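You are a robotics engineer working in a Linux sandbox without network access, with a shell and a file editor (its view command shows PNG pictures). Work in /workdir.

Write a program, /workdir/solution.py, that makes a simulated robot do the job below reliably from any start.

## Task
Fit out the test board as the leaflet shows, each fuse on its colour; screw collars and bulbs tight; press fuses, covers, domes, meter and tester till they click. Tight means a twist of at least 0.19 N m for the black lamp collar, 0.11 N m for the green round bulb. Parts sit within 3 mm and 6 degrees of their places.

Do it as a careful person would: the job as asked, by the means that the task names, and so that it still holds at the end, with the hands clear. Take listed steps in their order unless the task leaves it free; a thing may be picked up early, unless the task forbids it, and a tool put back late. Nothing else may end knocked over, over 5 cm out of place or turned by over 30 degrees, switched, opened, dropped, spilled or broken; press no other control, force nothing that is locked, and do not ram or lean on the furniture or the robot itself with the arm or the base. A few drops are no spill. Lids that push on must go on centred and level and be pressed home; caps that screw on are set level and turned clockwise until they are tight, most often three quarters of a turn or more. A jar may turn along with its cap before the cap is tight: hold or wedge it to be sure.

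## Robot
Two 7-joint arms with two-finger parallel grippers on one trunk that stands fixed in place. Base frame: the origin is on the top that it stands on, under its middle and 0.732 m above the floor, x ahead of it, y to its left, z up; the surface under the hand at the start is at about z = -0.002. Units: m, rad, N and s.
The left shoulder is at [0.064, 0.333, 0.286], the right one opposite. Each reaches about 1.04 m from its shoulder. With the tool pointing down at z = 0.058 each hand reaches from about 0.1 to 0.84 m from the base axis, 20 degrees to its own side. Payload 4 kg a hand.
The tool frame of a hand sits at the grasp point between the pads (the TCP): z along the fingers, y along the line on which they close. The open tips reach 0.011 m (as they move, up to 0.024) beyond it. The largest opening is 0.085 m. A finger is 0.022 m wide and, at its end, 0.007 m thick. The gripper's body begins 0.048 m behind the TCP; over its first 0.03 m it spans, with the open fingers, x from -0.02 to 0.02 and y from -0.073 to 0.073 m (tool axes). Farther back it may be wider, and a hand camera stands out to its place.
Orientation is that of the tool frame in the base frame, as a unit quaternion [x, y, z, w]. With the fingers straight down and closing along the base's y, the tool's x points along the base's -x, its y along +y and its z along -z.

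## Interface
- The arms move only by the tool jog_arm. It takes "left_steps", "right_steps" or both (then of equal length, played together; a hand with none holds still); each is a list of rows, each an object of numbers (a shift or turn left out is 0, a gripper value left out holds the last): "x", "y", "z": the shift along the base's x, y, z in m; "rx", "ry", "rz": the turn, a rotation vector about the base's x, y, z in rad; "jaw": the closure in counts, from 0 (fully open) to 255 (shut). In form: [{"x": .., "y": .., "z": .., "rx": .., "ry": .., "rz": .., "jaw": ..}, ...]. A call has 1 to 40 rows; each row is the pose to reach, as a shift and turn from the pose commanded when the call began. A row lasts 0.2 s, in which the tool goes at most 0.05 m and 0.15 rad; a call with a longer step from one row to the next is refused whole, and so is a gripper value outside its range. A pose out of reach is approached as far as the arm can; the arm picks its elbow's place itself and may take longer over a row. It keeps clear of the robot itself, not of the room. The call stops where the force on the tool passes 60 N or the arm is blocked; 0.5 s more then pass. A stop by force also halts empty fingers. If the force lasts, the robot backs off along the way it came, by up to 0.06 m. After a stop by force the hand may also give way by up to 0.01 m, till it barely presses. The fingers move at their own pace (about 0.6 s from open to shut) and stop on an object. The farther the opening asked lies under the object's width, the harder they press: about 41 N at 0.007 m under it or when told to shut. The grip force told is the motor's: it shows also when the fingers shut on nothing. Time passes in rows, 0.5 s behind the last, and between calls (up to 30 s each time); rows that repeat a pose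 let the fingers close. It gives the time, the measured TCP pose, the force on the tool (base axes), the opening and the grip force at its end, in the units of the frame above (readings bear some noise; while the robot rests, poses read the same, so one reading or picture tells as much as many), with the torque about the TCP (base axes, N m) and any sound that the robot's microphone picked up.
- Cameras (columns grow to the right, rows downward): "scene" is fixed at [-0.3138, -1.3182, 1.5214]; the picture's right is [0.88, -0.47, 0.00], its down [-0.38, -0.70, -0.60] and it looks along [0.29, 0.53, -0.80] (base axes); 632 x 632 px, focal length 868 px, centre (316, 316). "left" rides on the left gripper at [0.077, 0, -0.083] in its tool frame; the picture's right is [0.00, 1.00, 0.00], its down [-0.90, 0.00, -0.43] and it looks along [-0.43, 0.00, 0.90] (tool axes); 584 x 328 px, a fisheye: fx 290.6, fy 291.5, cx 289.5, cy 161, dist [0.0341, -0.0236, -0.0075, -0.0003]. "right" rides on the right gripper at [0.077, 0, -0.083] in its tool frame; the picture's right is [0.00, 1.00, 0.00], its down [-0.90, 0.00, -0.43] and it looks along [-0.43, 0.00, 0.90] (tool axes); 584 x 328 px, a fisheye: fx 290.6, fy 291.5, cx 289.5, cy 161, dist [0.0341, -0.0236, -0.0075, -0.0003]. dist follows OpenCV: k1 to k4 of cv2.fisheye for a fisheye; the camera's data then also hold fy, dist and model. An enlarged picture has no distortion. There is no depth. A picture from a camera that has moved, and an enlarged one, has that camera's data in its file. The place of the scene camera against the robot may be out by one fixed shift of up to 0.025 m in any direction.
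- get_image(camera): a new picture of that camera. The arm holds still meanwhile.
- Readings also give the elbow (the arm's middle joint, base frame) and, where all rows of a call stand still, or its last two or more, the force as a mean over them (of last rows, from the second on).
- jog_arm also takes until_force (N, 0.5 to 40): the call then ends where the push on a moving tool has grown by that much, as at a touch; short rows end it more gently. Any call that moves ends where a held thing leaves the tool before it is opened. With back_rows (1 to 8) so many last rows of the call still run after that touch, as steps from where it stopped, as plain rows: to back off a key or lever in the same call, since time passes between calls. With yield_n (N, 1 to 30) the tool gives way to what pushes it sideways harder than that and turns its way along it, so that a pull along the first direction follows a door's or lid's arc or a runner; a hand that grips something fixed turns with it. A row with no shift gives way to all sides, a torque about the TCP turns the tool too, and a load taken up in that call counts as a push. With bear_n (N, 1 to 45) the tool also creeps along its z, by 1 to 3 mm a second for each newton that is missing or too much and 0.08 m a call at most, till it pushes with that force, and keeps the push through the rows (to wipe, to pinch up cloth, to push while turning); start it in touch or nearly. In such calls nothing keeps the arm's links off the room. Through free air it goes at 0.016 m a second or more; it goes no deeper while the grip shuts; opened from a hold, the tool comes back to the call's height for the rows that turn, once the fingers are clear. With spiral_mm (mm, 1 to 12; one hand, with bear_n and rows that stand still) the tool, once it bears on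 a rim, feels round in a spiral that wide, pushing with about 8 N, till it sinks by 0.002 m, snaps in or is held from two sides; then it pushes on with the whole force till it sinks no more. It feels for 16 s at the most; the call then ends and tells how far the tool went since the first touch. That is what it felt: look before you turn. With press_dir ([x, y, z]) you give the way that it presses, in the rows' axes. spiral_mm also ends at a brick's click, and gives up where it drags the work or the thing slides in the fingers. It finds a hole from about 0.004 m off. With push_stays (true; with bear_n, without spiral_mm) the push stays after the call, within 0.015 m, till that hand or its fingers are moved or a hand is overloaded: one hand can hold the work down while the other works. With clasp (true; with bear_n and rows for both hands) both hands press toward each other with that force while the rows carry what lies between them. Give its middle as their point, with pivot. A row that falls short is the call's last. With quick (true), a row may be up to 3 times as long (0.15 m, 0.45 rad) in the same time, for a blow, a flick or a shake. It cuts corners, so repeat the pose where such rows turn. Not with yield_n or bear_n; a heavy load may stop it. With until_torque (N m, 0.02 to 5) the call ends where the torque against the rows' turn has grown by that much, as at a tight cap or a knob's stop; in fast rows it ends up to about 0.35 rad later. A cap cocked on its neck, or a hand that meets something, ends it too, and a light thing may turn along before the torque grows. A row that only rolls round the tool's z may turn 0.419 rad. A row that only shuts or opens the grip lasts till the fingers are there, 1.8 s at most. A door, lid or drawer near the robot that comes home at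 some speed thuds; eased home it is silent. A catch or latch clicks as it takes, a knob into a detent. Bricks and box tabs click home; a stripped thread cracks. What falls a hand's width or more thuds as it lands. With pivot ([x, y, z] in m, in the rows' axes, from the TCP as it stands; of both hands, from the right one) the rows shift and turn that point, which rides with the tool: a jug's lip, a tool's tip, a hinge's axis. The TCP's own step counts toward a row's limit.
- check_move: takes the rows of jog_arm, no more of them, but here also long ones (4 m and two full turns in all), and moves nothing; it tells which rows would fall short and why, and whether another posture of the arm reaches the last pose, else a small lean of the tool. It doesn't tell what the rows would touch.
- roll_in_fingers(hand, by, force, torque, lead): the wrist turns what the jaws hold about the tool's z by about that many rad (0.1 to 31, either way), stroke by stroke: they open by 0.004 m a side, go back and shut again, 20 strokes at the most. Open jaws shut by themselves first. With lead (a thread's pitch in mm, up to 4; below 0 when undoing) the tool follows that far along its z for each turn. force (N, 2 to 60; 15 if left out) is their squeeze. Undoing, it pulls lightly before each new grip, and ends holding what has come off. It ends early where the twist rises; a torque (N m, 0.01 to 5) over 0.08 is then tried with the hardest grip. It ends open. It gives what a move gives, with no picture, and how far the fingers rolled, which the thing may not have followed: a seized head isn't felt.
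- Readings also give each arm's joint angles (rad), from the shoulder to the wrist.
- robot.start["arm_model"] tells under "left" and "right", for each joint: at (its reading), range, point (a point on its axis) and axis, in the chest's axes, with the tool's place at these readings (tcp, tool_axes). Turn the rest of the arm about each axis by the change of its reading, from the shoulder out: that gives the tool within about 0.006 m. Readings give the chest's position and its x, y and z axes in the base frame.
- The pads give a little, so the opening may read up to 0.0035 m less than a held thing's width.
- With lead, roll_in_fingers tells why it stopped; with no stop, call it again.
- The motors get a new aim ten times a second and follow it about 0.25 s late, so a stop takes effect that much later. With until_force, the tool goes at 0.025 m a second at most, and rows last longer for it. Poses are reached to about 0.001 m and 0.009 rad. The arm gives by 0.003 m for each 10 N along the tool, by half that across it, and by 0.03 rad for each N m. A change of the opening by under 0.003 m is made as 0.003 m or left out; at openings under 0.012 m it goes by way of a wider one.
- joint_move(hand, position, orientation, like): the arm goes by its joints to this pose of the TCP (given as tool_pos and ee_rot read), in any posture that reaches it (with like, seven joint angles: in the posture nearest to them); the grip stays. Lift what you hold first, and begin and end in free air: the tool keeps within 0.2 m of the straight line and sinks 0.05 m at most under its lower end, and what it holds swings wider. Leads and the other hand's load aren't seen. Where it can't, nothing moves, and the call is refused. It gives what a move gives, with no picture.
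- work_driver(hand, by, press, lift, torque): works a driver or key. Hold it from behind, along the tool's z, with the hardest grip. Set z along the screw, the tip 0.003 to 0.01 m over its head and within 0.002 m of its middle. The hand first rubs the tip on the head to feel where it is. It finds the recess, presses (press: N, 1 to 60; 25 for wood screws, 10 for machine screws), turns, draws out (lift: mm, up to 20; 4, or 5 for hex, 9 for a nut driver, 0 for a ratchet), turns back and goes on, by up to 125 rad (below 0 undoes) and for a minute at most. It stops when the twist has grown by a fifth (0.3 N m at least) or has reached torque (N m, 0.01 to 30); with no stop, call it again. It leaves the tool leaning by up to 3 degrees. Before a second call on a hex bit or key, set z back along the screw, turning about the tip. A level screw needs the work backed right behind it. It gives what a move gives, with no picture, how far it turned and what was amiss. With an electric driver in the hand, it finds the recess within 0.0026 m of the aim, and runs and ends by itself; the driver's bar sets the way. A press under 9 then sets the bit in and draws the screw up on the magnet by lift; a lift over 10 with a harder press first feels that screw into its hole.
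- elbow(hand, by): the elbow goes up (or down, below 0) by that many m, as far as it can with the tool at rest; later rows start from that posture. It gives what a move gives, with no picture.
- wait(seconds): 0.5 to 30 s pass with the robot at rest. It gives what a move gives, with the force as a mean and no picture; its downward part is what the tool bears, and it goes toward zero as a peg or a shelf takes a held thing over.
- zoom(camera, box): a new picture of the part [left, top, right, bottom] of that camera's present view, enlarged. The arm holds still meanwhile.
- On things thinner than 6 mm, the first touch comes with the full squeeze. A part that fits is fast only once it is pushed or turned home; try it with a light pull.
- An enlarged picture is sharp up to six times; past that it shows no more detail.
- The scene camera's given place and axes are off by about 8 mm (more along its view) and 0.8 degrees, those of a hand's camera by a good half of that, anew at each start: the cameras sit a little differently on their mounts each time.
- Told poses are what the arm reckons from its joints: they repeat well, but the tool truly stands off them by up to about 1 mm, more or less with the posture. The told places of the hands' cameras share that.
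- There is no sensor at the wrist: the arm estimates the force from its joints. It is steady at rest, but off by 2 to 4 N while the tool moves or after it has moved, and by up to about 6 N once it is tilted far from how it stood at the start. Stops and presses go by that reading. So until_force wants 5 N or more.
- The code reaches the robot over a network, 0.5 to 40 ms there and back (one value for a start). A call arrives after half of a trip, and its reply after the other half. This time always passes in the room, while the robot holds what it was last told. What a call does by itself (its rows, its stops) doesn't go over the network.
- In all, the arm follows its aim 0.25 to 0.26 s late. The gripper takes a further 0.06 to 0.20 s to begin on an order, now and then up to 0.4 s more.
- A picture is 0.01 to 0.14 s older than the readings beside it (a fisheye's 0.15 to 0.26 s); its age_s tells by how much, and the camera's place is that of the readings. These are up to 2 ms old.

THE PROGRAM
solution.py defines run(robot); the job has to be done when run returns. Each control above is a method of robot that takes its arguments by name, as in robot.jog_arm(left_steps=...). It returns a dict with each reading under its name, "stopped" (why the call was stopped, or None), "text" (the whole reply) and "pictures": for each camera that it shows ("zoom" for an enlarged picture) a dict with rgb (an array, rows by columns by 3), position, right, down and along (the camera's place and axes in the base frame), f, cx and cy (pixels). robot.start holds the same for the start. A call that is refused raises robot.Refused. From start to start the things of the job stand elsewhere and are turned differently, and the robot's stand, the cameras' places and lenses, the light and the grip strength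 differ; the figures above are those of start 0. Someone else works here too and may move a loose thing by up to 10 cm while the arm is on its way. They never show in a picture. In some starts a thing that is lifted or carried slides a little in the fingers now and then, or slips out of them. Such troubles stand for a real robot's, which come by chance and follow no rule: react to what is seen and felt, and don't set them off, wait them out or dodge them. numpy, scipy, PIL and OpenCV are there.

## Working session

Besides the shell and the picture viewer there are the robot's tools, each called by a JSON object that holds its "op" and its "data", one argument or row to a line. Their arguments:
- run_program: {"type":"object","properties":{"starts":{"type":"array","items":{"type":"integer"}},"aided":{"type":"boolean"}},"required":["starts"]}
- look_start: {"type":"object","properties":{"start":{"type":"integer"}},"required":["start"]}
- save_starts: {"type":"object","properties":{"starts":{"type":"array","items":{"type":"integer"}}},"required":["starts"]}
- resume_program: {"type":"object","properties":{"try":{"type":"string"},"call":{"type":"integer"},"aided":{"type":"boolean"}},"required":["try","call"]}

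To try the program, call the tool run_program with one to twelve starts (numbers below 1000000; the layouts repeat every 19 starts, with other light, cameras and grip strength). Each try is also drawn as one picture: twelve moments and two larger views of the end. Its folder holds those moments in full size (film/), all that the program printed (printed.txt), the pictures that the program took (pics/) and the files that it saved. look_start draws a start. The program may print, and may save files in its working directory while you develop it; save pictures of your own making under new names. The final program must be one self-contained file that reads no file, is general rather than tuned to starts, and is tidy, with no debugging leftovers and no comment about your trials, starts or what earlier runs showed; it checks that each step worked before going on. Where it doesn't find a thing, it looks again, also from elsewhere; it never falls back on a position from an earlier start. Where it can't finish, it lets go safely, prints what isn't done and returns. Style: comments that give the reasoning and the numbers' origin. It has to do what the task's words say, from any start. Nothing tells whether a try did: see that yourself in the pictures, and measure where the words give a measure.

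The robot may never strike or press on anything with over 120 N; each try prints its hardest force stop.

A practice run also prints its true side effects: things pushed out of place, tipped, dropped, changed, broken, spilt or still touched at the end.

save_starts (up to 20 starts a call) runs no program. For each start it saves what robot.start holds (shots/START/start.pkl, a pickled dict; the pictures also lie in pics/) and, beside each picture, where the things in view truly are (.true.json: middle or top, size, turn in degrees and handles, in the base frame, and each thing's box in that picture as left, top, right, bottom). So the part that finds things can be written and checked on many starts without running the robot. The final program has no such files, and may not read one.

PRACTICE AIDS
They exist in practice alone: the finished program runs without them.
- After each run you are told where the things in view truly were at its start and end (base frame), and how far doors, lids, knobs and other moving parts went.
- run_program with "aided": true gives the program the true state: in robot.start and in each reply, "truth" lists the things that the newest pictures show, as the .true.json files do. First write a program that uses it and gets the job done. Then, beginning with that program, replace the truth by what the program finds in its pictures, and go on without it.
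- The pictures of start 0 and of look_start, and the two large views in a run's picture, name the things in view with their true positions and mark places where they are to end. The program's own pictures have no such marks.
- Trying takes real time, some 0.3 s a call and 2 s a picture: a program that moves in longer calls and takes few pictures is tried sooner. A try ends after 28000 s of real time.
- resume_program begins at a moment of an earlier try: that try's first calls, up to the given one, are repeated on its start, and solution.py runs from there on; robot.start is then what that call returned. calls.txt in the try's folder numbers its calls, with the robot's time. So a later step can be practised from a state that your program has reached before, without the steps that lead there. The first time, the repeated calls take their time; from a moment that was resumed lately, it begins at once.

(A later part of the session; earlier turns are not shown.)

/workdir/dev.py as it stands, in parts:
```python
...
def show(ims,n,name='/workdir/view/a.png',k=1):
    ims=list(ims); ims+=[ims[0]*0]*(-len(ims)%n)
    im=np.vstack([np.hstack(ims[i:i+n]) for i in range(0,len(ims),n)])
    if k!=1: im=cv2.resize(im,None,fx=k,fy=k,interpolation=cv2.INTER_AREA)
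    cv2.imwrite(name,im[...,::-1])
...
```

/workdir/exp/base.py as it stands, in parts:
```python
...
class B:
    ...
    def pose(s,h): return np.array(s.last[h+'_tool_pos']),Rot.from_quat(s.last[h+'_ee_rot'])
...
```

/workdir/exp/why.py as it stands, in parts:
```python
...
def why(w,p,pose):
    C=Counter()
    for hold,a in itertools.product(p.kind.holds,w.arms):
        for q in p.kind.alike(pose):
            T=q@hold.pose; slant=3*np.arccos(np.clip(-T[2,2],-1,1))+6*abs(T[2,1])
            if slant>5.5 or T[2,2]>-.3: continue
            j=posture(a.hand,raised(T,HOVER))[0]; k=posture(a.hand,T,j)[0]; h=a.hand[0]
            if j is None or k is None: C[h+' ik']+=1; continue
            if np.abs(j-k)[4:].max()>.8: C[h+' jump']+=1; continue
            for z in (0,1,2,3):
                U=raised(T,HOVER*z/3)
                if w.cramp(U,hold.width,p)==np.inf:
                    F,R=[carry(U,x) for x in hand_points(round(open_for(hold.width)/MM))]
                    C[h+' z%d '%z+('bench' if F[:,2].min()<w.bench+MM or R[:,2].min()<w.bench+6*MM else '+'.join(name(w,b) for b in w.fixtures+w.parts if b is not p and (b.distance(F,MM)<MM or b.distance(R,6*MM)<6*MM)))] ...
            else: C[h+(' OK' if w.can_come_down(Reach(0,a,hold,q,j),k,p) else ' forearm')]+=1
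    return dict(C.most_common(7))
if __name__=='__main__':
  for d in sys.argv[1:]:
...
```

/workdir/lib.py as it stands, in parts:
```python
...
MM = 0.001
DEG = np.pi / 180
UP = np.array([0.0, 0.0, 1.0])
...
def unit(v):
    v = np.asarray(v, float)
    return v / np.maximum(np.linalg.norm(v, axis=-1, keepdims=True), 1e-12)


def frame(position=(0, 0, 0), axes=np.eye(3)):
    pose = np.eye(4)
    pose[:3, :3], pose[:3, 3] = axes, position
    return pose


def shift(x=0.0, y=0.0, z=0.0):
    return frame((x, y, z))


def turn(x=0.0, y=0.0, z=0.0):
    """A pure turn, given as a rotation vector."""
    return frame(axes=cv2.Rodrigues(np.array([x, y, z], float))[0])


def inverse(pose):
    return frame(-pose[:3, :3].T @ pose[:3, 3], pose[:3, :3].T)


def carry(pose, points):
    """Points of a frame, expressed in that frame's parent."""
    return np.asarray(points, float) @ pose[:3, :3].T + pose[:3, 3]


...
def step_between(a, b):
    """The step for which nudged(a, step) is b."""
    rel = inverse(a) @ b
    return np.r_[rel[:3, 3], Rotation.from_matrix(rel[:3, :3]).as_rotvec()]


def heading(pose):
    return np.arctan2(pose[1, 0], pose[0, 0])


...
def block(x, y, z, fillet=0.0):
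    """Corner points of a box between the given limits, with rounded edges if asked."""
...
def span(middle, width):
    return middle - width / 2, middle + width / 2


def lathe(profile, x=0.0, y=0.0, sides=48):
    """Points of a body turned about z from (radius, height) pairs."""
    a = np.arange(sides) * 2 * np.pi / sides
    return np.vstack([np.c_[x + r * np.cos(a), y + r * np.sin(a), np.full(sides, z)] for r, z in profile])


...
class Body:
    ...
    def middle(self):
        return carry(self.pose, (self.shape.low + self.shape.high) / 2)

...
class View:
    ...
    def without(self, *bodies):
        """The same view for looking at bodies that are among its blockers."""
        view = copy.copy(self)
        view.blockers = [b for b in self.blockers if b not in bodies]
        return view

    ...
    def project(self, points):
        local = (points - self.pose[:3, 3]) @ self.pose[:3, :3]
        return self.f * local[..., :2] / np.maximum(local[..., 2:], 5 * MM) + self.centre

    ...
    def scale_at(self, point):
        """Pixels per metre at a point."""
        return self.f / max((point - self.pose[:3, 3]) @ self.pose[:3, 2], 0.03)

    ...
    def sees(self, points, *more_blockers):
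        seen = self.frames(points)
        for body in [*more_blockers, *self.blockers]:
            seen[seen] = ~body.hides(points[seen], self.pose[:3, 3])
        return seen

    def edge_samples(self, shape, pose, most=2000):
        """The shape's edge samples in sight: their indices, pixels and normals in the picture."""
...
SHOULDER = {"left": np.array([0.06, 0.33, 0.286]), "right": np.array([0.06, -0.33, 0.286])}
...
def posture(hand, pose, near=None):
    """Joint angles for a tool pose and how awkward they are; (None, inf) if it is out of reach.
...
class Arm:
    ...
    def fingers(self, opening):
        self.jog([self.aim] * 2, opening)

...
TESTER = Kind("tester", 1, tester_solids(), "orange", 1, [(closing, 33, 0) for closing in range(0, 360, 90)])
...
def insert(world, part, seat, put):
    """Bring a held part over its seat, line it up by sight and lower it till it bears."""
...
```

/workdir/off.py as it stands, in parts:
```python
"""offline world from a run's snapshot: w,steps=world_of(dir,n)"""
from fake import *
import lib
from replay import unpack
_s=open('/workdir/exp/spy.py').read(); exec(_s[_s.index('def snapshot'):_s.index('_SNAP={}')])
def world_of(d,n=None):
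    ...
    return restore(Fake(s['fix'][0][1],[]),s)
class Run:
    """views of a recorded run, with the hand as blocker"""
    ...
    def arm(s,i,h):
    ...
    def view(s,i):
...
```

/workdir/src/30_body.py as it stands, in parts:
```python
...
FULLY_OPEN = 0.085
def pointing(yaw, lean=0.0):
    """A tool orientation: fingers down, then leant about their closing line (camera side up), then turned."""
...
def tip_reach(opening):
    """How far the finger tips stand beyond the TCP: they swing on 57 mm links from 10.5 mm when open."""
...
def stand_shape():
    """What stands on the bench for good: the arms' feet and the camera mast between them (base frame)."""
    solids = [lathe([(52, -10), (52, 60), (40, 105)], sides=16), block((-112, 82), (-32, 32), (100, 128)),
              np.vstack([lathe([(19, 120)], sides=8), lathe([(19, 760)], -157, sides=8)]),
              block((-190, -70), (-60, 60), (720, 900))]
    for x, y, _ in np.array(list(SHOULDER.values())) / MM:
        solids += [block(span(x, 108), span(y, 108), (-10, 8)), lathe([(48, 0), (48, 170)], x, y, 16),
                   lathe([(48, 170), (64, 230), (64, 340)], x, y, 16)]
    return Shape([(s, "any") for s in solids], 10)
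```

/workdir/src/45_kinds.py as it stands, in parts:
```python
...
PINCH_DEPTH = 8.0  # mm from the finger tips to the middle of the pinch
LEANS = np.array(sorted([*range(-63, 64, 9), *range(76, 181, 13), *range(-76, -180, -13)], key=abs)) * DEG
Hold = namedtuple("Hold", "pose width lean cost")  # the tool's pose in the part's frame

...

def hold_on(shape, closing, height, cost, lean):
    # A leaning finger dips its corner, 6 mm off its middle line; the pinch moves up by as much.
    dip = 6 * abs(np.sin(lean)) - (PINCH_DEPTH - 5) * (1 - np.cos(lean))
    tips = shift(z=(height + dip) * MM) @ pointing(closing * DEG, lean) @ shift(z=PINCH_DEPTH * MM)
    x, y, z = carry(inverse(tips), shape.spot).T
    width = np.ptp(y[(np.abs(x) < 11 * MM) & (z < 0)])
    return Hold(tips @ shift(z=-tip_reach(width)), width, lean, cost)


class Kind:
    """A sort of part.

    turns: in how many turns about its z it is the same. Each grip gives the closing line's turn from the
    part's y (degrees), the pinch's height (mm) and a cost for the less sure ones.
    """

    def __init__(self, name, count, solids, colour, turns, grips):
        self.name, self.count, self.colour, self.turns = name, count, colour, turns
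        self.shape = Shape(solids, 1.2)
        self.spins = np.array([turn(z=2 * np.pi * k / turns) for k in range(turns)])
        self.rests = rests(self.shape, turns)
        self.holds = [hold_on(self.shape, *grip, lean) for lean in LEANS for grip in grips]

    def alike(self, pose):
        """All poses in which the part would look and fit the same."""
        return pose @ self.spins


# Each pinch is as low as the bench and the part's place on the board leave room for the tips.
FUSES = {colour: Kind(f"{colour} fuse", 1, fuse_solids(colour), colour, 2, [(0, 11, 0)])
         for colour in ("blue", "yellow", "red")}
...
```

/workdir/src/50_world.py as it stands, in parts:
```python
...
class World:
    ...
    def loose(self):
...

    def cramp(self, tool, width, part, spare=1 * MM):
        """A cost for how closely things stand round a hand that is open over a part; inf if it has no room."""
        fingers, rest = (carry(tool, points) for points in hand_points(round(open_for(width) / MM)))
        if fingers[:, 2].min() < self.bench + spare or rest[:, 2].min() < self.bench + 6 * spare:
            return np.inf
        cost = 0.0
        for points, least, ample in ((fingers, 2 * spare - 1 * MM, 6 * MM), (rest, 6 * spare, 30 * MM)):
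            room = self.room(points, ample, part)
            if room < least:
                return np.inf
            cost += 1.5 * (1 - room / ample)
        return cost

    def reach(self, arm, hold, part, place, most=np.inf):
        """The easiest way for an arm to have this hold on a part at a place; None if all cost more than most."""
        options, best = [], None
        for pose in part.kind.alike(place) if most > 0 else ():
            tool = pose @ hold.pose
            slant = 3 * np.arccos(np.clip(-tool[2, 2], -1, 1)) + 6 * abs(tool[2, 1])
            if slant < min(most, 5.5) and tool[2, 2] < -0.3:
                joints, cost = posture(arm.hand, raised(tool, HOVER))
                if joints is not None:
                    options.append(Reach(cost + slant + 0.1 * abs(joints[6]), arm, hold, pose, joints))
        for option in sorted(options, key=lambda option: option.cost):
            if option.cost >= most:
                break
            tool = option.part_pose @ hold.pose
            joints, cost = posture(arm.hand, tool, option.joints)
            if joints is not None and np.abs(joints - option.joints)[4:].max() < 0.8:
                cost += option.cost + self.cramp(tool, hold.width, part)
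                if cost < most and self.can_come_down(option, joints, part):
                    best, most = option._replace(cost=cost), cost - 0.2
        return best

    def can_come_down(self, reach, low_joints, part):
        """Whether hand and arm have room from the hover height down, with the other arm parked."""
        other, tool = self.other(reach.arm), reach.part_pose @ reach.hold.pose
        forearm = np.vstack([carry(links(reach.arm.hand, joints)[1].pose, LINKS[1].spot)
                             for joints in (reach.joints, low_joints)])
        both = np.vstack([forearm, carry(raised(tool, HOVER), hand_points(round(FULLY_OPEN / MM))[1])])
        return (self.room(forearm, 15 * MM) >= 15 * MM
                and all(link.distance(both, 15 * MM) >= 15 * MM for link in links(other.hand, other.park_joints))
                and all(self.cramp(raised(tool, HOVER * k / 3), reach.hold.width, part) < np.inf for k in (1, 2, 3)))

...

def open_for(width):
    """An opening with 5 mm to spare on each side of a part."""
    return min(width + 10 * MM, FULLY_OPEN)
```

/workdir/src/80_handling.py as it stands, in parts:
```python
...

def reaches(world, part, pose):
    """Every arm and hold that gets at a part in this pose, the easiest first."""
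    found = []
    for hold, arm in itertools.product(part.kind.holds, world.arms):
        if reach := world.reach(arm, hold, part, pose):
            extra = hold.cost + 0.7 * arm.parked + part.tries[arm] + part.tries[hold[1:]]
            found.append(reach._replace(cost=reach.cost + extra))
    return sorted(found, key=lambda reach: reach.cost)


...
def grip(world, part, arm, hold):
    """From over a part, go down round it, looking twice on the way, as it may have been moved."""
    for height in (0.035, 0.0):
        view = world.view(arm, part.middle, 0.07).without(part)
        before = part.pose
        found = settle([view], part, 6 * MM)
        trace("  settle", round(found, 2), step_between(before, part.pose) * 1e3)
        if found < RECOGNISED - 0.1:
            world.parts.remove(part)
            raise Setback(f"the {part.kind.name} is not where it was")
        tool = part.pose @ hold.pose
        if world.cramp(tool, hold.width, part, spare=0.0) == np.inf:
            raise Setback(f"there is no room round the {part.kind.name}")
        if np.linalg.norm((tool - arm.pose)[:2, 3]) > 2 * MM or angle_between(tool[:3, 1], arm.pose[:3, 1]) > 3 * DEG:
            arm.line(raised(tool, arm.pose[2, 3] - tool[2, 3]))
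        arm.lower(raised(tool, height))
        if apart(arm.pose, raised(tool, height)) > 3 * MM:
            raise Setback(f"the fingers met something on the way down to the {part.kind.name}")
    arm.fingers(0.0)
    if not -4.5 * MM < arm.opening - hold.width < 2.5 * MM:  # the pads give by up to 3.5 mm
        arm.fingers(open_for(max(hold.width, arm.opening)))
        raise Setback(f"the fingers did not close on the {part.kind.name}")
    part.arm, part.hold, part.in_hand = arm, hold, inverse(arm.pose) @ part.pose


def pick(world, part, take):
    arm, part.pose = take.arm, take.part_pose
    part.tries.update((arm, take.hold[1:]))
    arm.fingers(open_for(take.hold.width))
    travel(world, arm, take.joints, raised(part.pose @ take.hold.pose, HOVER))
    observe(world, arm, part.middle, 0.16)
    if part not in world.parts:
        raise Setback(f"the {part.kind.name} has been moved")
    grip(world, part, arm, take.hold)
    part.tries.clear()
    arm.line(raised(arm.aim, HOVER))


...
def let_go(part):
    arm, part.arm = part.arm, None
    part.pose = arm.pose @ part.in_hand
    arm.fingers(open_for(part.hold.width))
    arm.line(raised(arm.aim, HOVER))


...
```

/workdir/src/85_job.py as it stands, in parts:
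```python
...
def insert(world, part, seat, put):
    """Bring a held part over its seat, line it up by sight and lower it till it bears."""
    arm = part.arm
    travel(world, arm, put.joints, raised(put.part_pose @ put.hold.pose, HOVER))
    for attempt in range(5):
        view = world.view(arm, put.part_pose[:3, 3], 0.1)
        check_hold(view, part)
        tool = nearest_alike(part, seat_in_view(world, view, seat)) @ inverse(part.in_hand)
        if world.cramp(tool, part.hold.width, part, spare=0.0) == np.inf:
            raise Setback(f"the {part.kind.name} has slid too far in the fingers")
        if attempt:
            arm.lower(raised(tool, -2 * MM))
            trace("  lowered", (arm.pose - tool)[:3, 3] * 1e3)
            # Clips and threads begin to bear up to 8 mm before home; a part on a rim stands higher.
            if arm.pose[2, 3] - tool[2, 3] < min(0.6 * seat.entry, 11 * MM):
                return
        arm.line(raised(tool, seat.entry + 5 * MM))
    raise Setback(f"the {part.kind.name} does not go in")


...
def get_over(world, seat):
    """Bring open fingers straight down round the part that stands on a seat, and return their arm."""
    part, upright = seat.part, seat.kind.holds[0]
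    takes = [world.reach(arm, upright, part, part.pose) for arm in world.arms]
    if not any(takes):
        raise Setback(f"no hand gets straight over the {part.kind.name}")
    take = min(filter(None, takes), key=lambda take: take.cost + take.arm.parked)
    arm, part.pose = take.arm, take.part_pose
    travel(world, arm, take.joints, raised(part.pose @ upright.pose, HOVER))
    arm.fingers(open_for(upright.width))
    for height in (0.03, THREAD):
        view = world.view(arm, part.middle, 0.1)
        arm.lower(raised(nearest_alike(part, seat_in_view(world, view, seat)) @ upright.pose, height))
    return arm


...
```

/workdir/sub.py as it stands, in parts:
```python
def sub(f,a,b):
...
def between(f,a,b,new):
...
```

```bash
cd /workdir && cat fake.py pics.py brief.py; python3 exp/why.py 018_start114 018_start119 018_start121 018_start131; ls runs/018_start114 runs/018_start114/film
```

```text
"""A crude offline stand-in for the robot (kinematics + flat-shaded pictures), to shake out logic errors."""
from data import *
RGB=dict(wood=(150,115,80),white=(205,205,195),dark=(30,30,30),steel=(130,130,130),blue=(45,80,160),yellow=(190,160,40),red=(170,45,45),brass=(130,110,60),brown=(62,45,40),orange=(200,105,40),green=(45,140,70),any=(90,80,60))
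_F={}
def faces(shape):
    if id(shape) not in _F:
        out=[]
        for k,c in enumerate(shape.corners):
            h=ConvexHull(c); d=np.abs(shape.spot@shape.hulls[k][:,:3].T+shape.hulls[k][:,3]); on=(shape.spot@shape.hulls[k][:,:3].T+shape.hulls[k][:,3]).max(1); L=list(shape.colours[np.abs(on)<1e-5])
            out.append((c[h.simplices],h.equations[:,:3],np.array(RGB[max(set(L),key=L.count) if L else 'any'])*(1+.5*(k%3) if 'any' in L else 1)*(.5 if np.ptp(c[:,2])<.0008 and 'white' not in L and 'red' not in L else 1)))
        _F[id(shape)]=(shape,out)
    return _F[id(shape)][1]
def render(cam,f,c,bodies):
    im=np.empty((1168,1168,3),np.uint8); im[:]=(150,142,112); eye=cam[:3,3]
    for b in bodies:
        F=faces(b.shape)
        for tri,n,col in sorted(F,key=lambda s:carry(b.pose,s[0].reshape(-1,3))[:,2].max() if len(F)!=14 else s is not F[-1]):
            T=carry(b.pose,tri); N=n@b.pose[:3,:3].T; L=(T-eye)@cam[:3,:3]
            P=(f*L[...,:2]/np.maximum(L[...,2:],.005)+c)*2-.5
            ok=(np.sum(N*(eye-T[:,0]),1)>0)&(L[...,2].min(1)>.03)&(P.max(1).min(1)>0)&(P.min(1).max(1)<1168)
            for p,m in zip(P[ok],N[ok]): cv2.fillConvexPoly(im,np.clip(p*16,-1e7,1e7).astype(np.int32),(col*(.72+.28*m[2]+.08*m[0])).tolist(),shift=4)
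    return cv2.resize(im,(584,584),interpolation=cv2.INTER_AREA)
class Fake:
    class Refused(Exception): pass
    def __init__(s,B,parts):
        s.B=B; s.parts=parts; s.t=0; s.fix=[Body(BOARD,B)]+[Body(Shape([(block(span(-ROW,28),span(y,20),(23,24.1)),c)]),B) for c,y in zip(FUSES,FUSE_Y)]+[Body(RACK,B@shift(.045,-.263)),Body(Shape([(block((0,5),span(y,100),(0,300)),'dark') for y in range(-750,1000,100)],20),B@shift(.435)),Body(LEAFLET,B@shift(.232,-.104))]
        s.T={'left':frame((.376,0,.35))@pointing(0),'right':frame((.06,-.675,.357))@pointing(0)}; s.q={h:posture(h,s.T[h])[0] for h in HANDS}; s.w={h:.085 for h in HANDS}; s.held={}
        s.start=s.reply(); s.start['pictures']={h:dict(rgb=np.zeros((328,584,3),np.uint8),f=290.6,cx=289.5,cy=161) for h in HANDS}
    def reply(s,text='',stopped=None):
        r=dict(t=s.t,text=text,stopped=stopped,pictures={})
        for h in HANDS:
            r.update({h+'_tool_pos':s.T[h][:3,3].round(4).tolist(),h+'_ee_rot':Rotation.from_matrix(s.T[h][:3,:3]).as_quat().round(4).tolist(),h+'_joint angles':s.q[h].round(3).tolist(),h+'_ft_force':[0,0,0],h+'_ft_torque':[0,0,0],h+'_grip_width':s.w[h],h+'_grip_force':0})
        return r
    def put(s,h,T,q=None):
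        q=posture(h,T,s.q[h])[0] if q is None else q
        if q is None: return
        s.T[h],s.q[h]=T,q
        if h in s.held: s.held[h][0].pose=T@s.held[h][1]
    def joint_move(s,hand,position,orientation,like):
        s.t+=1+2*np.abs(s.q[hand]-like).max(); s.put(hand,frame(position,Rotation.from_quat(orientation).as_matrix()),np.array(like)); return s.reply()
    def jaw(s,h,w):
        if w<s.w[h] and h not in s.held:
            for p in s.parts:
                X=carry(inverse(s.T[h])@p.pose,p.shape.spot); X=X[(abs(X[:,0])<.011)&(abs(X[:,1])<s.w[h]/2)&(X[:,2]<.021)&(X[:,2]>-.015)]
                if len(X) and np.ptp(X[:,1])>w: s.held[h]=(p,inverse(s.T[h])@p.pose); s.w[h]=np.ptp(X[:,1])-.001; return
        if h in s.held and w>s.w[h]+.001: del s.held[h]
        if h not in s.held: s.w[h]=w
    def jog_arm(s,left_steps=None,right_steps=None,**o):
        h='left' if left_steps else 'right'; R=left_steps or right_steps; r=R[-1]; assert len(R)<=40
        A=np.diff([[0]*6]+[[r.get(k,0) for k in('x','y','z','rx','ry','rz')] for r in R],axis=0)
        assert np.linalg.norm(A[:,:3],axis=1).max()<=.05 and np.linalg.norm(A[:,3:],axis=1).max()<=.15
        T=turn(r['rx'],r['ry'],r['rz'])@s.T[h]; T[:3,3]=s.T[h][:3,3]+[r['x'],r['y'],r['z']]; s.put(h,T); s.t+=.5+.2*len(R)
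        if 'jaw' in r: s.jaw(h,.085*(1-r['jaw']/255))
        return dict(s.reply(),heard='snap' if o.get('bear_n',0)>20 else None)
    def roll_in_fingers(s,hand,**o): s.jaw(hand,s.w[hand]+.008); return s.reply('','the twist at the wrist rose to the torque asked for')
    def get_image(s,camera): return dict(text='',pictures={})
    def zoom(s,camera,box):
        u=(np.array([(box[i],box[j]) for i in(0,2) for j in(1,3)])-(289.5,161))/290.6; th=np.linalg.norm(u,axis=1,keepdims=True)+1e-9; u*=np.tan(th)/th
        f=584/np.ptp(u,axis=0).max(); c=292-f*(u.max(0)+u.min(0))/2; cam=s.T[camera]@CAMERA
        bodies=s.fix+sorted(s.parts,key=lambda p:carry(p.pose,p.shape.outline)[:,2].min()+1e-3*p.shape.high[0]/.01)+[STAND,Body(hand_shape(round(s.w[camera]/MM)) if s.w[camera]<.084 else PADS,s.T[camera])]
        return dict(text='',pictures=dict(zoom=dict(rgb=render(cam,f,c,bodies),position=cam[:3,3],right=cam[:3,0],down=cam[:3,1],along=cam[:3,2],f=f,cx=c[0],cy=c[1])))
"""pics.py RUN ncols 'call numbers' [scale] -> view/a.png"""
from replay import *
C=[c for c in calls(sys.argv[1]) if not isinstance(c[2],str)]; ims=[]
for i in eval(sys.argv[3]):
    im=unpack(C[i][2])['pictures']['zoom']['rgb'].copy(); cv2.putText(im,str(i),(3,18),0,.7,(255,0,255),2); ims.append(im)
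show(ims,int(sys.argv[2]),k=float(sys.argv[4]) if len(sys.argv)>4 else 1)
"""brief.py RUN...: one line per move from log.txt"""
import sys,re,glob
for d in sorted(sum((glob.glob('/workdir/runs/'+a) for a in sys.argv[1:]),[])):
    out=[];cur=d.split('/')[-1]+':';n=0
    for l in open(d+'/log.txt'):
        t=l.split(); 
        if not t: continue
        if t[0][0]=='#' and t[0]!='#':
            n=t[0]
            if 'heard' in l: cur+=' <%s@%s>'%(re.search(r'heard: ?([^|\n]*)',l)[1].strip(),(re.search(r"bear_n': (\d+)",l) or [0,'-'])[1])
            if 'roll_in' in l: cur+=' roll%s%s'%(re.search(r'rolled: ?([-\d.]+)',l)[1],'T' if 'torque asked' in l else '')
        elif t[0]=='#': cur+=' REF'
        elif t[0]=='==': out.append(cur); cur='%s %s'%(n,re.sub(r' +',' ',l[3:].strip()).replace(' lean','').replace('cost ','').replace('left','L').replace('right','R'))
        elif t[0] in('settle','inspect') or t[0]=='board' and l[0]==' ': cur+=' %s%d'%(t[0][0],float(t[1])*100)
        elif t[0]=='in': cur+=' h%d'%(float(t[2])*100)
        elif t[0]=='lowered': cur+=' z'+l.strip().rstrip(']').split()[-1]
        elif t[0]=='hunt': cur+=' H'
        elif t[0]=='FOUND': cur+=' +%s'%(l.split('[')[0].split()[-1][:3])+last+('*' if 'True' in l else '')
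        elif t[0]=='identify': last=l.split('[')[0].split()[-1][2:]; cur+='.' if float('0.'+last)<.6 else ''
        elif t[0] in('GONE','SETBACK','Traceback','cpu','NOTE'): cur+=(lambda s:'!' if cur.rstrip('!').endswith(s) else s)(' !'+l.strip().replace('SETBACK ','').replace('the ','')[:70])
    import os
    def dull(l): return not re.search(r'[!.]{2}|!|H|REF|z\S+ h|@4| [shbi][0-6]\d? |roll',l)
    print('\n'.join(l if os.environ.get('ALL') else re.sub(r' [shbi]([7-9]\d|100)','',l) for l in out+[cur] if os.environ.get('ALL') or not dull(l)).replace('fuse cover','cover').replace('switch dome','dome').replace('lamp ','').replace('. ',' '))
018_start114 blue fuse [ 0.02 -0.09  0.01] board [-241.19  268.56   10.82] tilt 0 False 0 {'l z0 stand': 26, 'r z0 stand': 22, 'r ik': 4, 'l z0 bench': 4, 'r z0 bench': 4}
018_start119 bulb [ 0.47 -0.21  0.01] board [ 177.79 -229.9    18.91] tilt 77 False 0 {'r z0 bench': 47, 'r z0 rack+leaflet': 38, 'l ik': 38, 'l z0 bench': 30, 'l z0 rack+leaflet': 18, 'r z0 rack': 14, 'l z0 rack': 13}
018_start121 bulb [ 0.49 -0.28  0.02] board [ 158.74 -197.81   18.91] tilt 77 False 0 {'l ik': 74, 'r z0 bench': 31, 'r z0 rack+leaflet': 30, 'r ik': 20, 'r z0 rack': 16, 'l z0 bench': 15, 'l z0 rack': 12}
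018_start131 tester [ 0.5  -1.02  0.02] board [ 299.43 -377.98   21.72] tilt 9 False 0 {'l ik': 62, 'r ik': 50, 'r z0 leaflet': 11, 'r z0 bench': 1}
runs/018_start114:
calls.pkl
calls.txt
film
film.png
log.txt
pics
printed.txt
snap.pkl
solution.py

runs/018_start114/film:
00_0s.png
01_20s.png
02_39s.png
03_53s.png
04_79s.png
05_90s.png
06_120s.png
07_136s.png
08_167s.png
09_188s.png
10_223s.png
11_241s.png
```

```bash
cd /workdir && cat > exp/seen.py <<'EOF'
"""seen.py RUN x y z [n]: the n pictures of a run that show a spot largest -> view/a.png"""
import sys; sys.path.insert(0,'/workdir')
from off import *
def seen(R,spot,n=3,r=.13,size=450,over=True):
    C=[]
    for i,c in enumerate(R.C):
        if c[0]=='zoom':
            v=R.view(i)
            if v.without(*R.w.fixtures).sees(spot[None])[0]: C.append((v.scale_at(spot),i,v))
    out=[];eyes=[]
    for sc,i,v in sorted(C,key=lambda c:-c[0]):
        if any(np.linalg.norm(v.pose[:3,3]-e)<.08 for e in eyes): continue
        eyes.append(v.pose[:3,3]); p=v.project(spot); k=size/(2*r*sc)
        im=cv2.warpAffine(v.rgb,np.array([[k,0,size/2-k*p[0]],[0,k,size/2-k*p[1]]]),(size,size),flags=cv2.INTER_CUBIC)
        if over:
          for b in R.w.fixtures+R.w.parts:
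            _,q,_=v.without(b).edge_samples(b.shape,b.pose)
            for u in np.rint((q-p)*k+size/2).astype(int):
                if 0<=u.min() and u.max()<size: im[u[1],u[0]]=(255,0,255)
        cv2.putText(im,'%s #%d'%(R.d[-3:],i),(3,18),0,.6,(255,0,255),2); out.append(im)
        if len(out)==n: break
    return out
if __name__=='__main__':
    ims=[]
    for a in sys.argv[2:]:
        d,x,y,z,n=a.split(','); ims+=seen(Run(d),np.array([x,y,z],float),int(n))
    show(ims,int(sys.argv[1]))
EOF
python3 exp/seen.py 3 018_start114,0.024,-0.086,0.01,2 018_start119,0.47,-0.21,0.02,2 018_start121,0.49,-0.28,0.02,1 018_start131,0.5,-1.02,0.02,1
```

```text
(no output)
```

View /workdir/view/a.png

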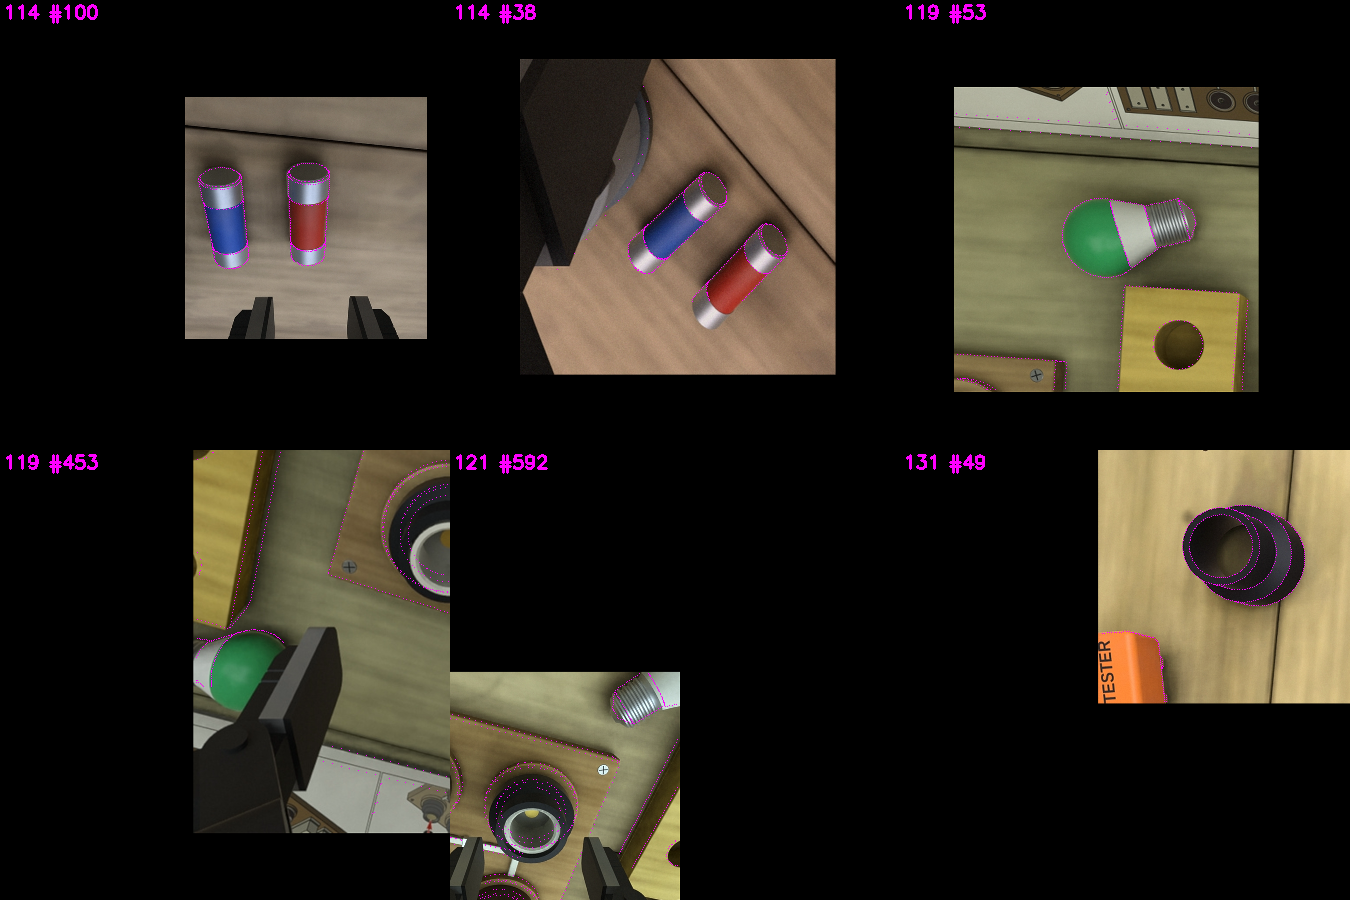

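```bash
cd /workdir && cat > exp/t16.py <<'EOF'
import sys; sys.path.insert(0,'/workdir')
from off import *
ims=[]
def crop(v,spot,r,size,bodies):
    sc=v.scale_at(spot); p=v.project(spot); k=size/(2*r*sc)
    im=cv2.warpAffine(v.rgb,np.array([[k,0,size/2-k*p[0]],[0,k,size/2-k*p[1]]]),(size,size),flags=cv2.INTER_CUBIC)
    im=(255*(im/255)**.6).astype(np.uint8)
    for b in bodies:
        _,q,_=v.without(b).edge_samples(b.shape,b.pose)
        for u in np.rint((q-p)*k+size/2).astype(int): cv2.circle(im,tuple(map(int,u)),1,(255,0,255),-1)
    return im
if __name__=='__main__':
  spot=np.array(eval(sys.argv[1])); C=[]
  for d in ('018_start114','018_start125','018_start126','018_start121'):
    R=Run(d)
    for i,c in enumerate(R.C):
        if c[0]=='zoom':
            v=R.view(i); P=spot+block((-.06,.06),(-.06,.06),(-.05,.05))
            if v.without(*R.w.fixtures).sees(P).mean()>.7: C.append((v.scale_at(spot),d,i,v,R.w.fixtures[0]))
  eyes=[]
  for sc,d,i,v,b in sorted(C,key=lambda c:-c[0]*np.linalg.norm(unit(c[3].pose[:3,3]-spot)[:2])):
    if any(np.linalg.norm(v.pose[:3,3]-e)<.2 for e in eyes): continue
    eyes.append(v.pose[:3,3]); ims.append(crop(v,spot,.14,450,[b])); print(d,i,round(sc),v.pose[:3,3])
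    if len(ims)==6: break
  show(ims,3)
EOF
python3 exp/t16.py "0,0,.06"
```

```text
018_start121 108 639 [0.24 0.35 0.09]
018_start121 116 635 [0.26 0.36 0.52]
018_start121 6 748 [ 0.33 -0.    0.54]
018_start114 57 813 [-0.09 -0.09  0.53]
018_start126 60 743 [0.09 0.02 0.55]
```

View /workdir/view/a.png

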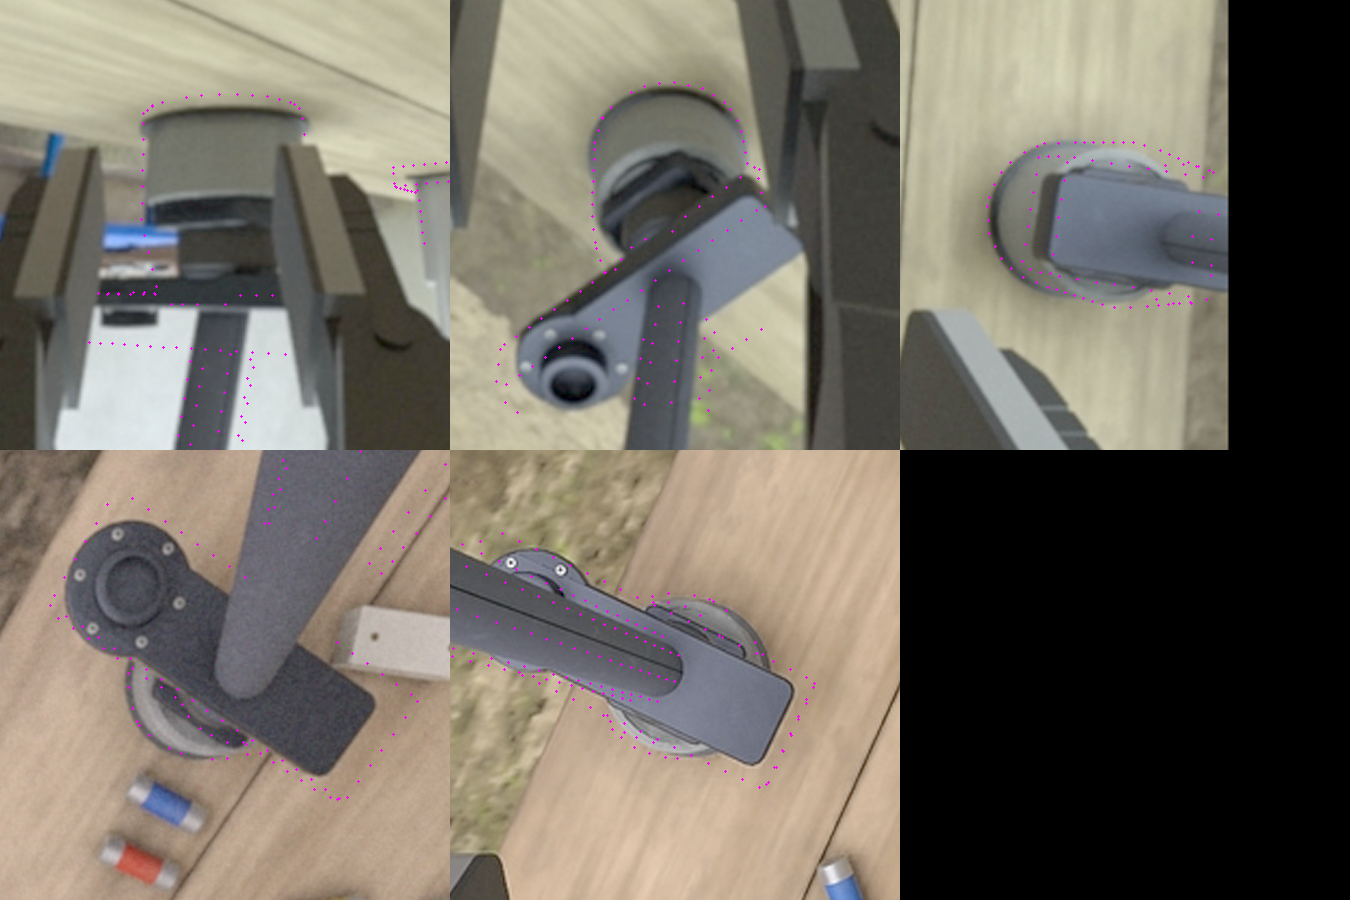

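```bash
cd /workdir && sed -i 's/\.mean()>\.7/.mean()>float(sys.argv[2])/' exp/t16.py && python3 exp/t16.py ".06,-.33,.0" .3
```

```text
018_start125 106 2924 [ 0.25 -0.25  0.11]
018_start114 49 3174 [ 0.12 -0.73  0.55]
018_start121 603 1729 [ 0.4  -0.61  0.12]
018_start125 56 3091 [ 0.15 -0.05  0.54]
018_start114 25 2190 [ 0.35 -0.2   0.56]
018_start126 419 1046 [ 0.2  -0.62  0.18]
```

View /workdir/view/a.png

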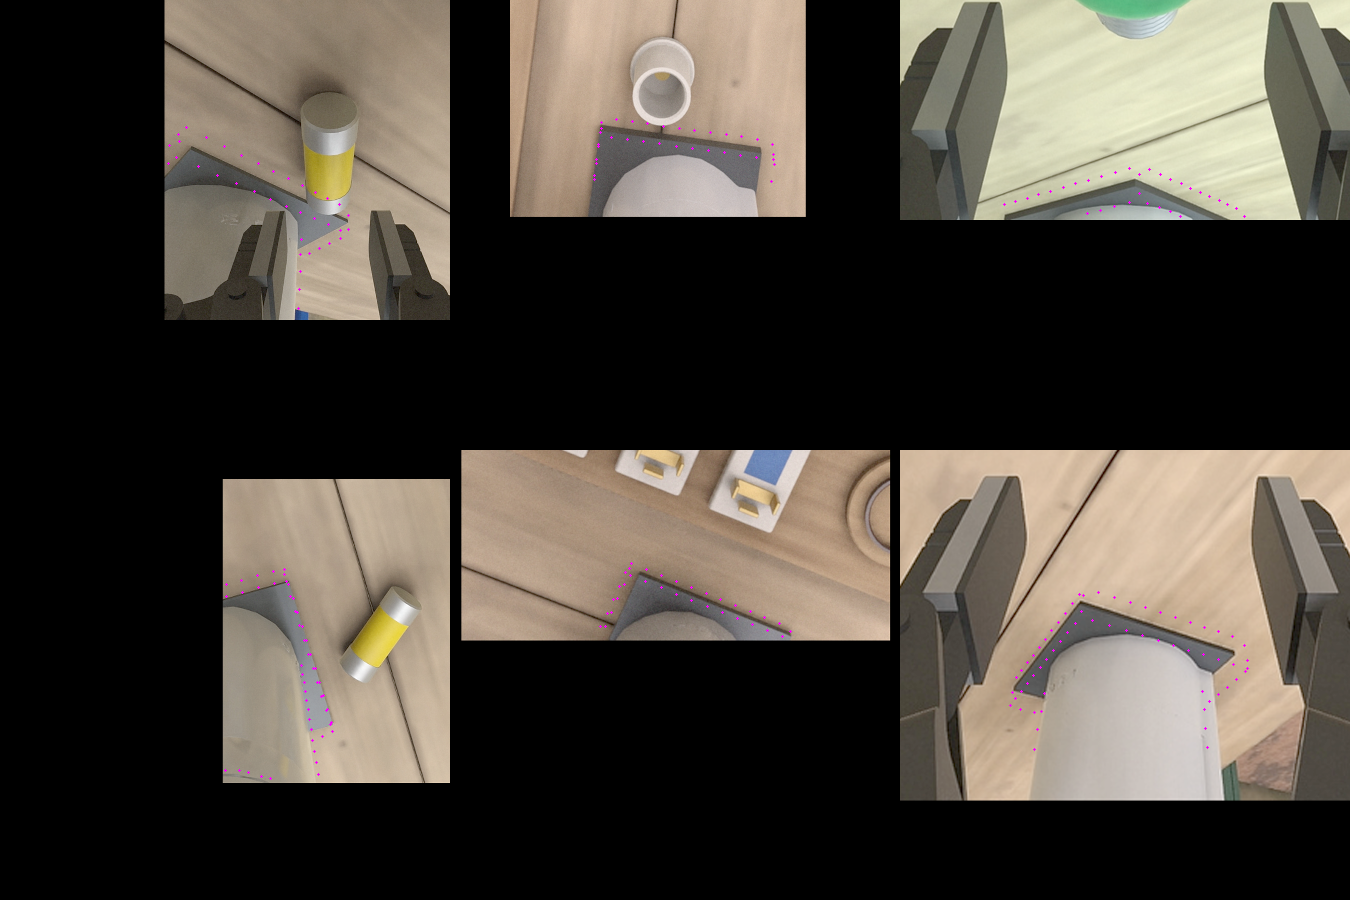

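```bash
cd /workdir && cat > /tmp/e.py <<'EOF'
import sys; sys.path.insert(0,'/workdir')
from sub import *
sub('src/30_body.py',"block((-112, 82), (-32, 32), (100, 128))","block((-112, 76), (-30, 30), (98, 116))")
sub('src/30_body.py',"""[block(span(x, 108), span(y, 108), (-10, 8)), lathe([(48, 0), (48, 170)], x, y, 16),
                   lathe(""","""[block(span(x, 108), span(y, 108), (-10, 3)), block((x - 58, x), span(y, 56), (0, 150)),
                   lathe([(48, 0), (48, 170)], x, y, 16), lathe(""")
sub('src/45_kinds.py','''Hold = namedtuple("Hold", "pose width lean cost")  # the tool's pose in the part's frame''',
'''SKEWS = [turn(x=roll * DEG, z=yaw * DEG) for roll in (0, 17, -17) for yaw in (0, 22, -22)]
Hold = namedtuple("Hold", "pose width opening lean cost")  # the tool's pose in the part's frame''')
between('src/45_kinds.py','def hold_on','class Kind','''def hold_on(shape, closing, height, cost, lean, skew):
    """The tool's pose for a pinch, the width that it closes on, and an opening with 5 mm to spare on each side."""
    def across(pinch):
        x, y, z = carry(inverse(pinch), shape.spot).T
        return 2 * np.abs(y[(np.abs(x) < 11 * MM) & (z < PINCH_DEPTH * MM)]).max()

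    # A leaning finger dips its corner, 6 mm off its middle line; the pinch moves up by as much.
    dip = 6 * abs(np.sin(lean)) - (PINCH_DEPTH - 5) * (1 - np.cos(lean))
    square = shift(z=(height + dip) * MM) @ pointing(closing * DEG, lean)
    width, opening = across(square), min(across(square @ skew) + 10 * MM, FULLY_OPEN)
    return Hold(square @ skew @ shift(z=PINCH_DEPTH * MM - tip_reach(width)), width, opening, lean,
                cost + 3 * np.abs(step_between(np.eye(4), skew)).sum())


''')
sub('src/45_kinds.py','''        self.holds = [hold_on(self.shape, *grip, lean) for lean in LEANS for grip in grips]
''','''        self.grips = grips
        self.holds = self.holds_with(SKEWS[:1])

    def holds_with(self, skews):
        return [hold_on(self.shape, *grip, lean, skew) for skew in skews for lean in LEANS for grip in self.grips]
''')
sub('src/45_kinds.py',"colour, 2, [(0, 11, 0)])","colour, 2, [(0, 11, 0), (90, 11, 2)])")
between('src/50_world.py','\n\ndef open_for',None,'')
sub('src/50_world.py','def cramp(self, tool, width, part','def cramp(self, tool, hold, part')
sub('src/50_world.py','open_for(width) / MM','hold.opening / MM')
sub('src/50_world.py','self.cramp(tool, hold.width, part)','self.cramp(tool, hold, part)')
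sub('src/50_world.py','reach.hold.width, part)','reach.hold, part)')
sub('src/80_handling.py','world.cramp(tool, hold.width, part','world.cramp(tool, hold, part')
sub('src/80_handling.py','arm.fingers(open_for(max(hold.width, arm.opening)))','arm.fingers(hold.opening)')
sub('src/80_handling.py','open_for(take.hold.width)','take.hold.opening')
sub('src/80_handling.py','open_for(part.hold.width)','part.hold.opening')
sub('src/80_handling.py','def reaches(world, part, pose):','def reaches(world, part, pose, holds=None):')
sub('src/80_handling.py','product(part.kind.holds, world.arms)','product(holds or part.kind.holds, world.arms)')
sub('src/85_job.py','world.cramp(tool, part.hold.width,','world.cramp(tool, part.hold,')
sub('src/85_job.py','open_for(upright.width)','upright.opening')
sub('exp/why.py','w.cramp(U,hold.width,p)','w.cramp(U,hold,p)')
sub('exp/why.py','open_for(hold.width)','hold.opening')
EOF
python3 /tmp/e.py; grep -n open_for src/*.py; cat > exp/t17.py <<'EOF'
import sys; sys.path.insert(0,'/workdir')
from off import *
for d in sys.argv[1:]:
    w,steps=world_of(d); seats=[s for s in next(st for st in steps if not all(s.done for s in st)) if not s.done]
    for p in w.loose():
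        if p.kind in [s.kind for s in seats]:
            t=time.time(); R=reaches(w,p,p.pose); print(d,p.kind.name,len(R),R and round(R[0].cost,1),'%.1fs'%(time.time()-t))
            for k,s in enumerate(SKEWS[1:]):
                t=time.time(); R=reaches(w,p,p.pose,p.kind.holds_with([s])); print('   ',k+1,len(R),R and (round(float(R[0].cost),1),round(R[0].hold.width*1e3),round(R[0].hold.opening*1e3)),'%.1fs'%(time.time()-t),end='')
            print()
EOF
python3 exp/t17.py 018_start114 018_start119 018_start121 018_start131
```

```text
018_start114 blue fuse 0 [] 0.3s
    1 0 [] 0.2s    2 0 [] 0.1s    3 0 [] 0.1s    4 3 (5.0, 21, 46) 0.2s    5 0 [] 0.1s    6 0 [] 0.1s    7 3 (5.4, 21, 46) 0.1s    8 0 [] 0.1s
018_start119 bulb 0 [] 0.2s
    1 22 (4.3, 45, 55) 0.4s    2 0 [] 0.2s    3 6 (6.0, 45, 55) 0.3s    4 13 (5.0, 45, 56) 0.4s    5 0 [] 0.2s    6 6 (6.1, 45, 55) 0.3s    7 14 (4.9, 45, 56) 0.4s    8 2 (7.5, 45, 57) 0.2s
018_start121 bulb 0 [] 0.1s
    1 2 (6.5, 45, 56) 0.2s    2 10 (3.7, 45, 55) 0.3s    3 0 [] 0.2s    4 2 (7.8, 45, 56) 0.2s    5 9 (4.6, 45, 56) 0.2s    6 0 [] 0.1s    7 2 (7.0, 45, 58) 0.2s    8 8 (4.7, 45, 55) 0.2s
018_start131 tester 0 [] 0.0s
    1 0 [] 0.0s    2 0 [] 0.1s    3 0 [] 0.1s    4 0 [] 0.1s    5 0 [] 0.1s    6 0 [] 0.1s    7 0 [] 0.1s    8 0 [] 0.1s
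```

```bash
cd /workdir && cat > exp/t18.py <<'EOF'
import sys; sys.path.insert(0,'/workdir')
from off import *
from exp.t16 import crop
w,steps=world_of('018_start131'); B=inverse(w.board.pose)
print('shoulder',carry(B,SHOULDER['right'])*1e3,carry(B,SHOULDER['left'])*1e3)
for b in w.fixtures[1:]: print(step_between(w.board.pose,b.pose)*1e3)
for p in w.loose(): print(p.kind.name,carry(B,p.middle)*1e3,round(heading(B@p.pose)/DEG))
p=[p for p in w.loose() if p.kind is TESTER][0]
R=Run('018_start131',90); ims=[]
for i,c in enumerate(R.C):
    if c[0]=='zoom':
        v=R.view(i)
        if v.sees(p.middle[None])[0] and v.scale_at(p.middle)<1500: ims.append(crop(v,p.middle,.25,500,w.fixtures))
show(ims[:2],2)
# any tool orientation at all?
h=TESTER.holds[0]; out=[]
for az,el,roll in itertools.product(range(0,360,10),range(0,80,5),range(0,360,15)):
    T=frame(p.middle+.01*UP)@turn(z=heading(w.board.pose)+az*DEG)@turn(y=np.pi+el*DEG)@turn(z=roll*DEG)@shift(z=-.013)
    if posture('right',T)[0] is not None and w.cramp(T,h,p)<np.inf: out.append((az,el,roll))
print(len(out)); 
for k,g in itertools.groupby(out,key=lambda o:o[:2]): print(k,[o[2] for o in g])
EOF
python3 exp/t18.py | cut -c1-150 | head -70
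```

```text
shoulder [-217.11  258.02  287.42] [-288.57  914.14  287.42]
[0. 0. 0. 0. 0. 0.]
[  46.43 -262.39   -0.35    0.04   -0.03   -7.93]
[ 239.29 -118.95    1.02   -0.02   -0.11   -8.4 ]
[444.88   0.     0.01   0.    -0.    -7.59]
[0. 0. 0. 0. 0. 0.]
lamp collar [ 241.18 -458.4    14.33] 9
bulb [ 181.49 -171.77   19.01] -13
bulb [-217.13  -32.67   18.89] -120
lamp collar [ -27.45 -456.38   14.54] 7
lamp holder [-203.22 -233.17   15.06] 5
lamp holder [-180.29 -331.5    15.08] 4
tester [ 299.43 -377.98   21.72] 11
1
(180, 45) [255]
```

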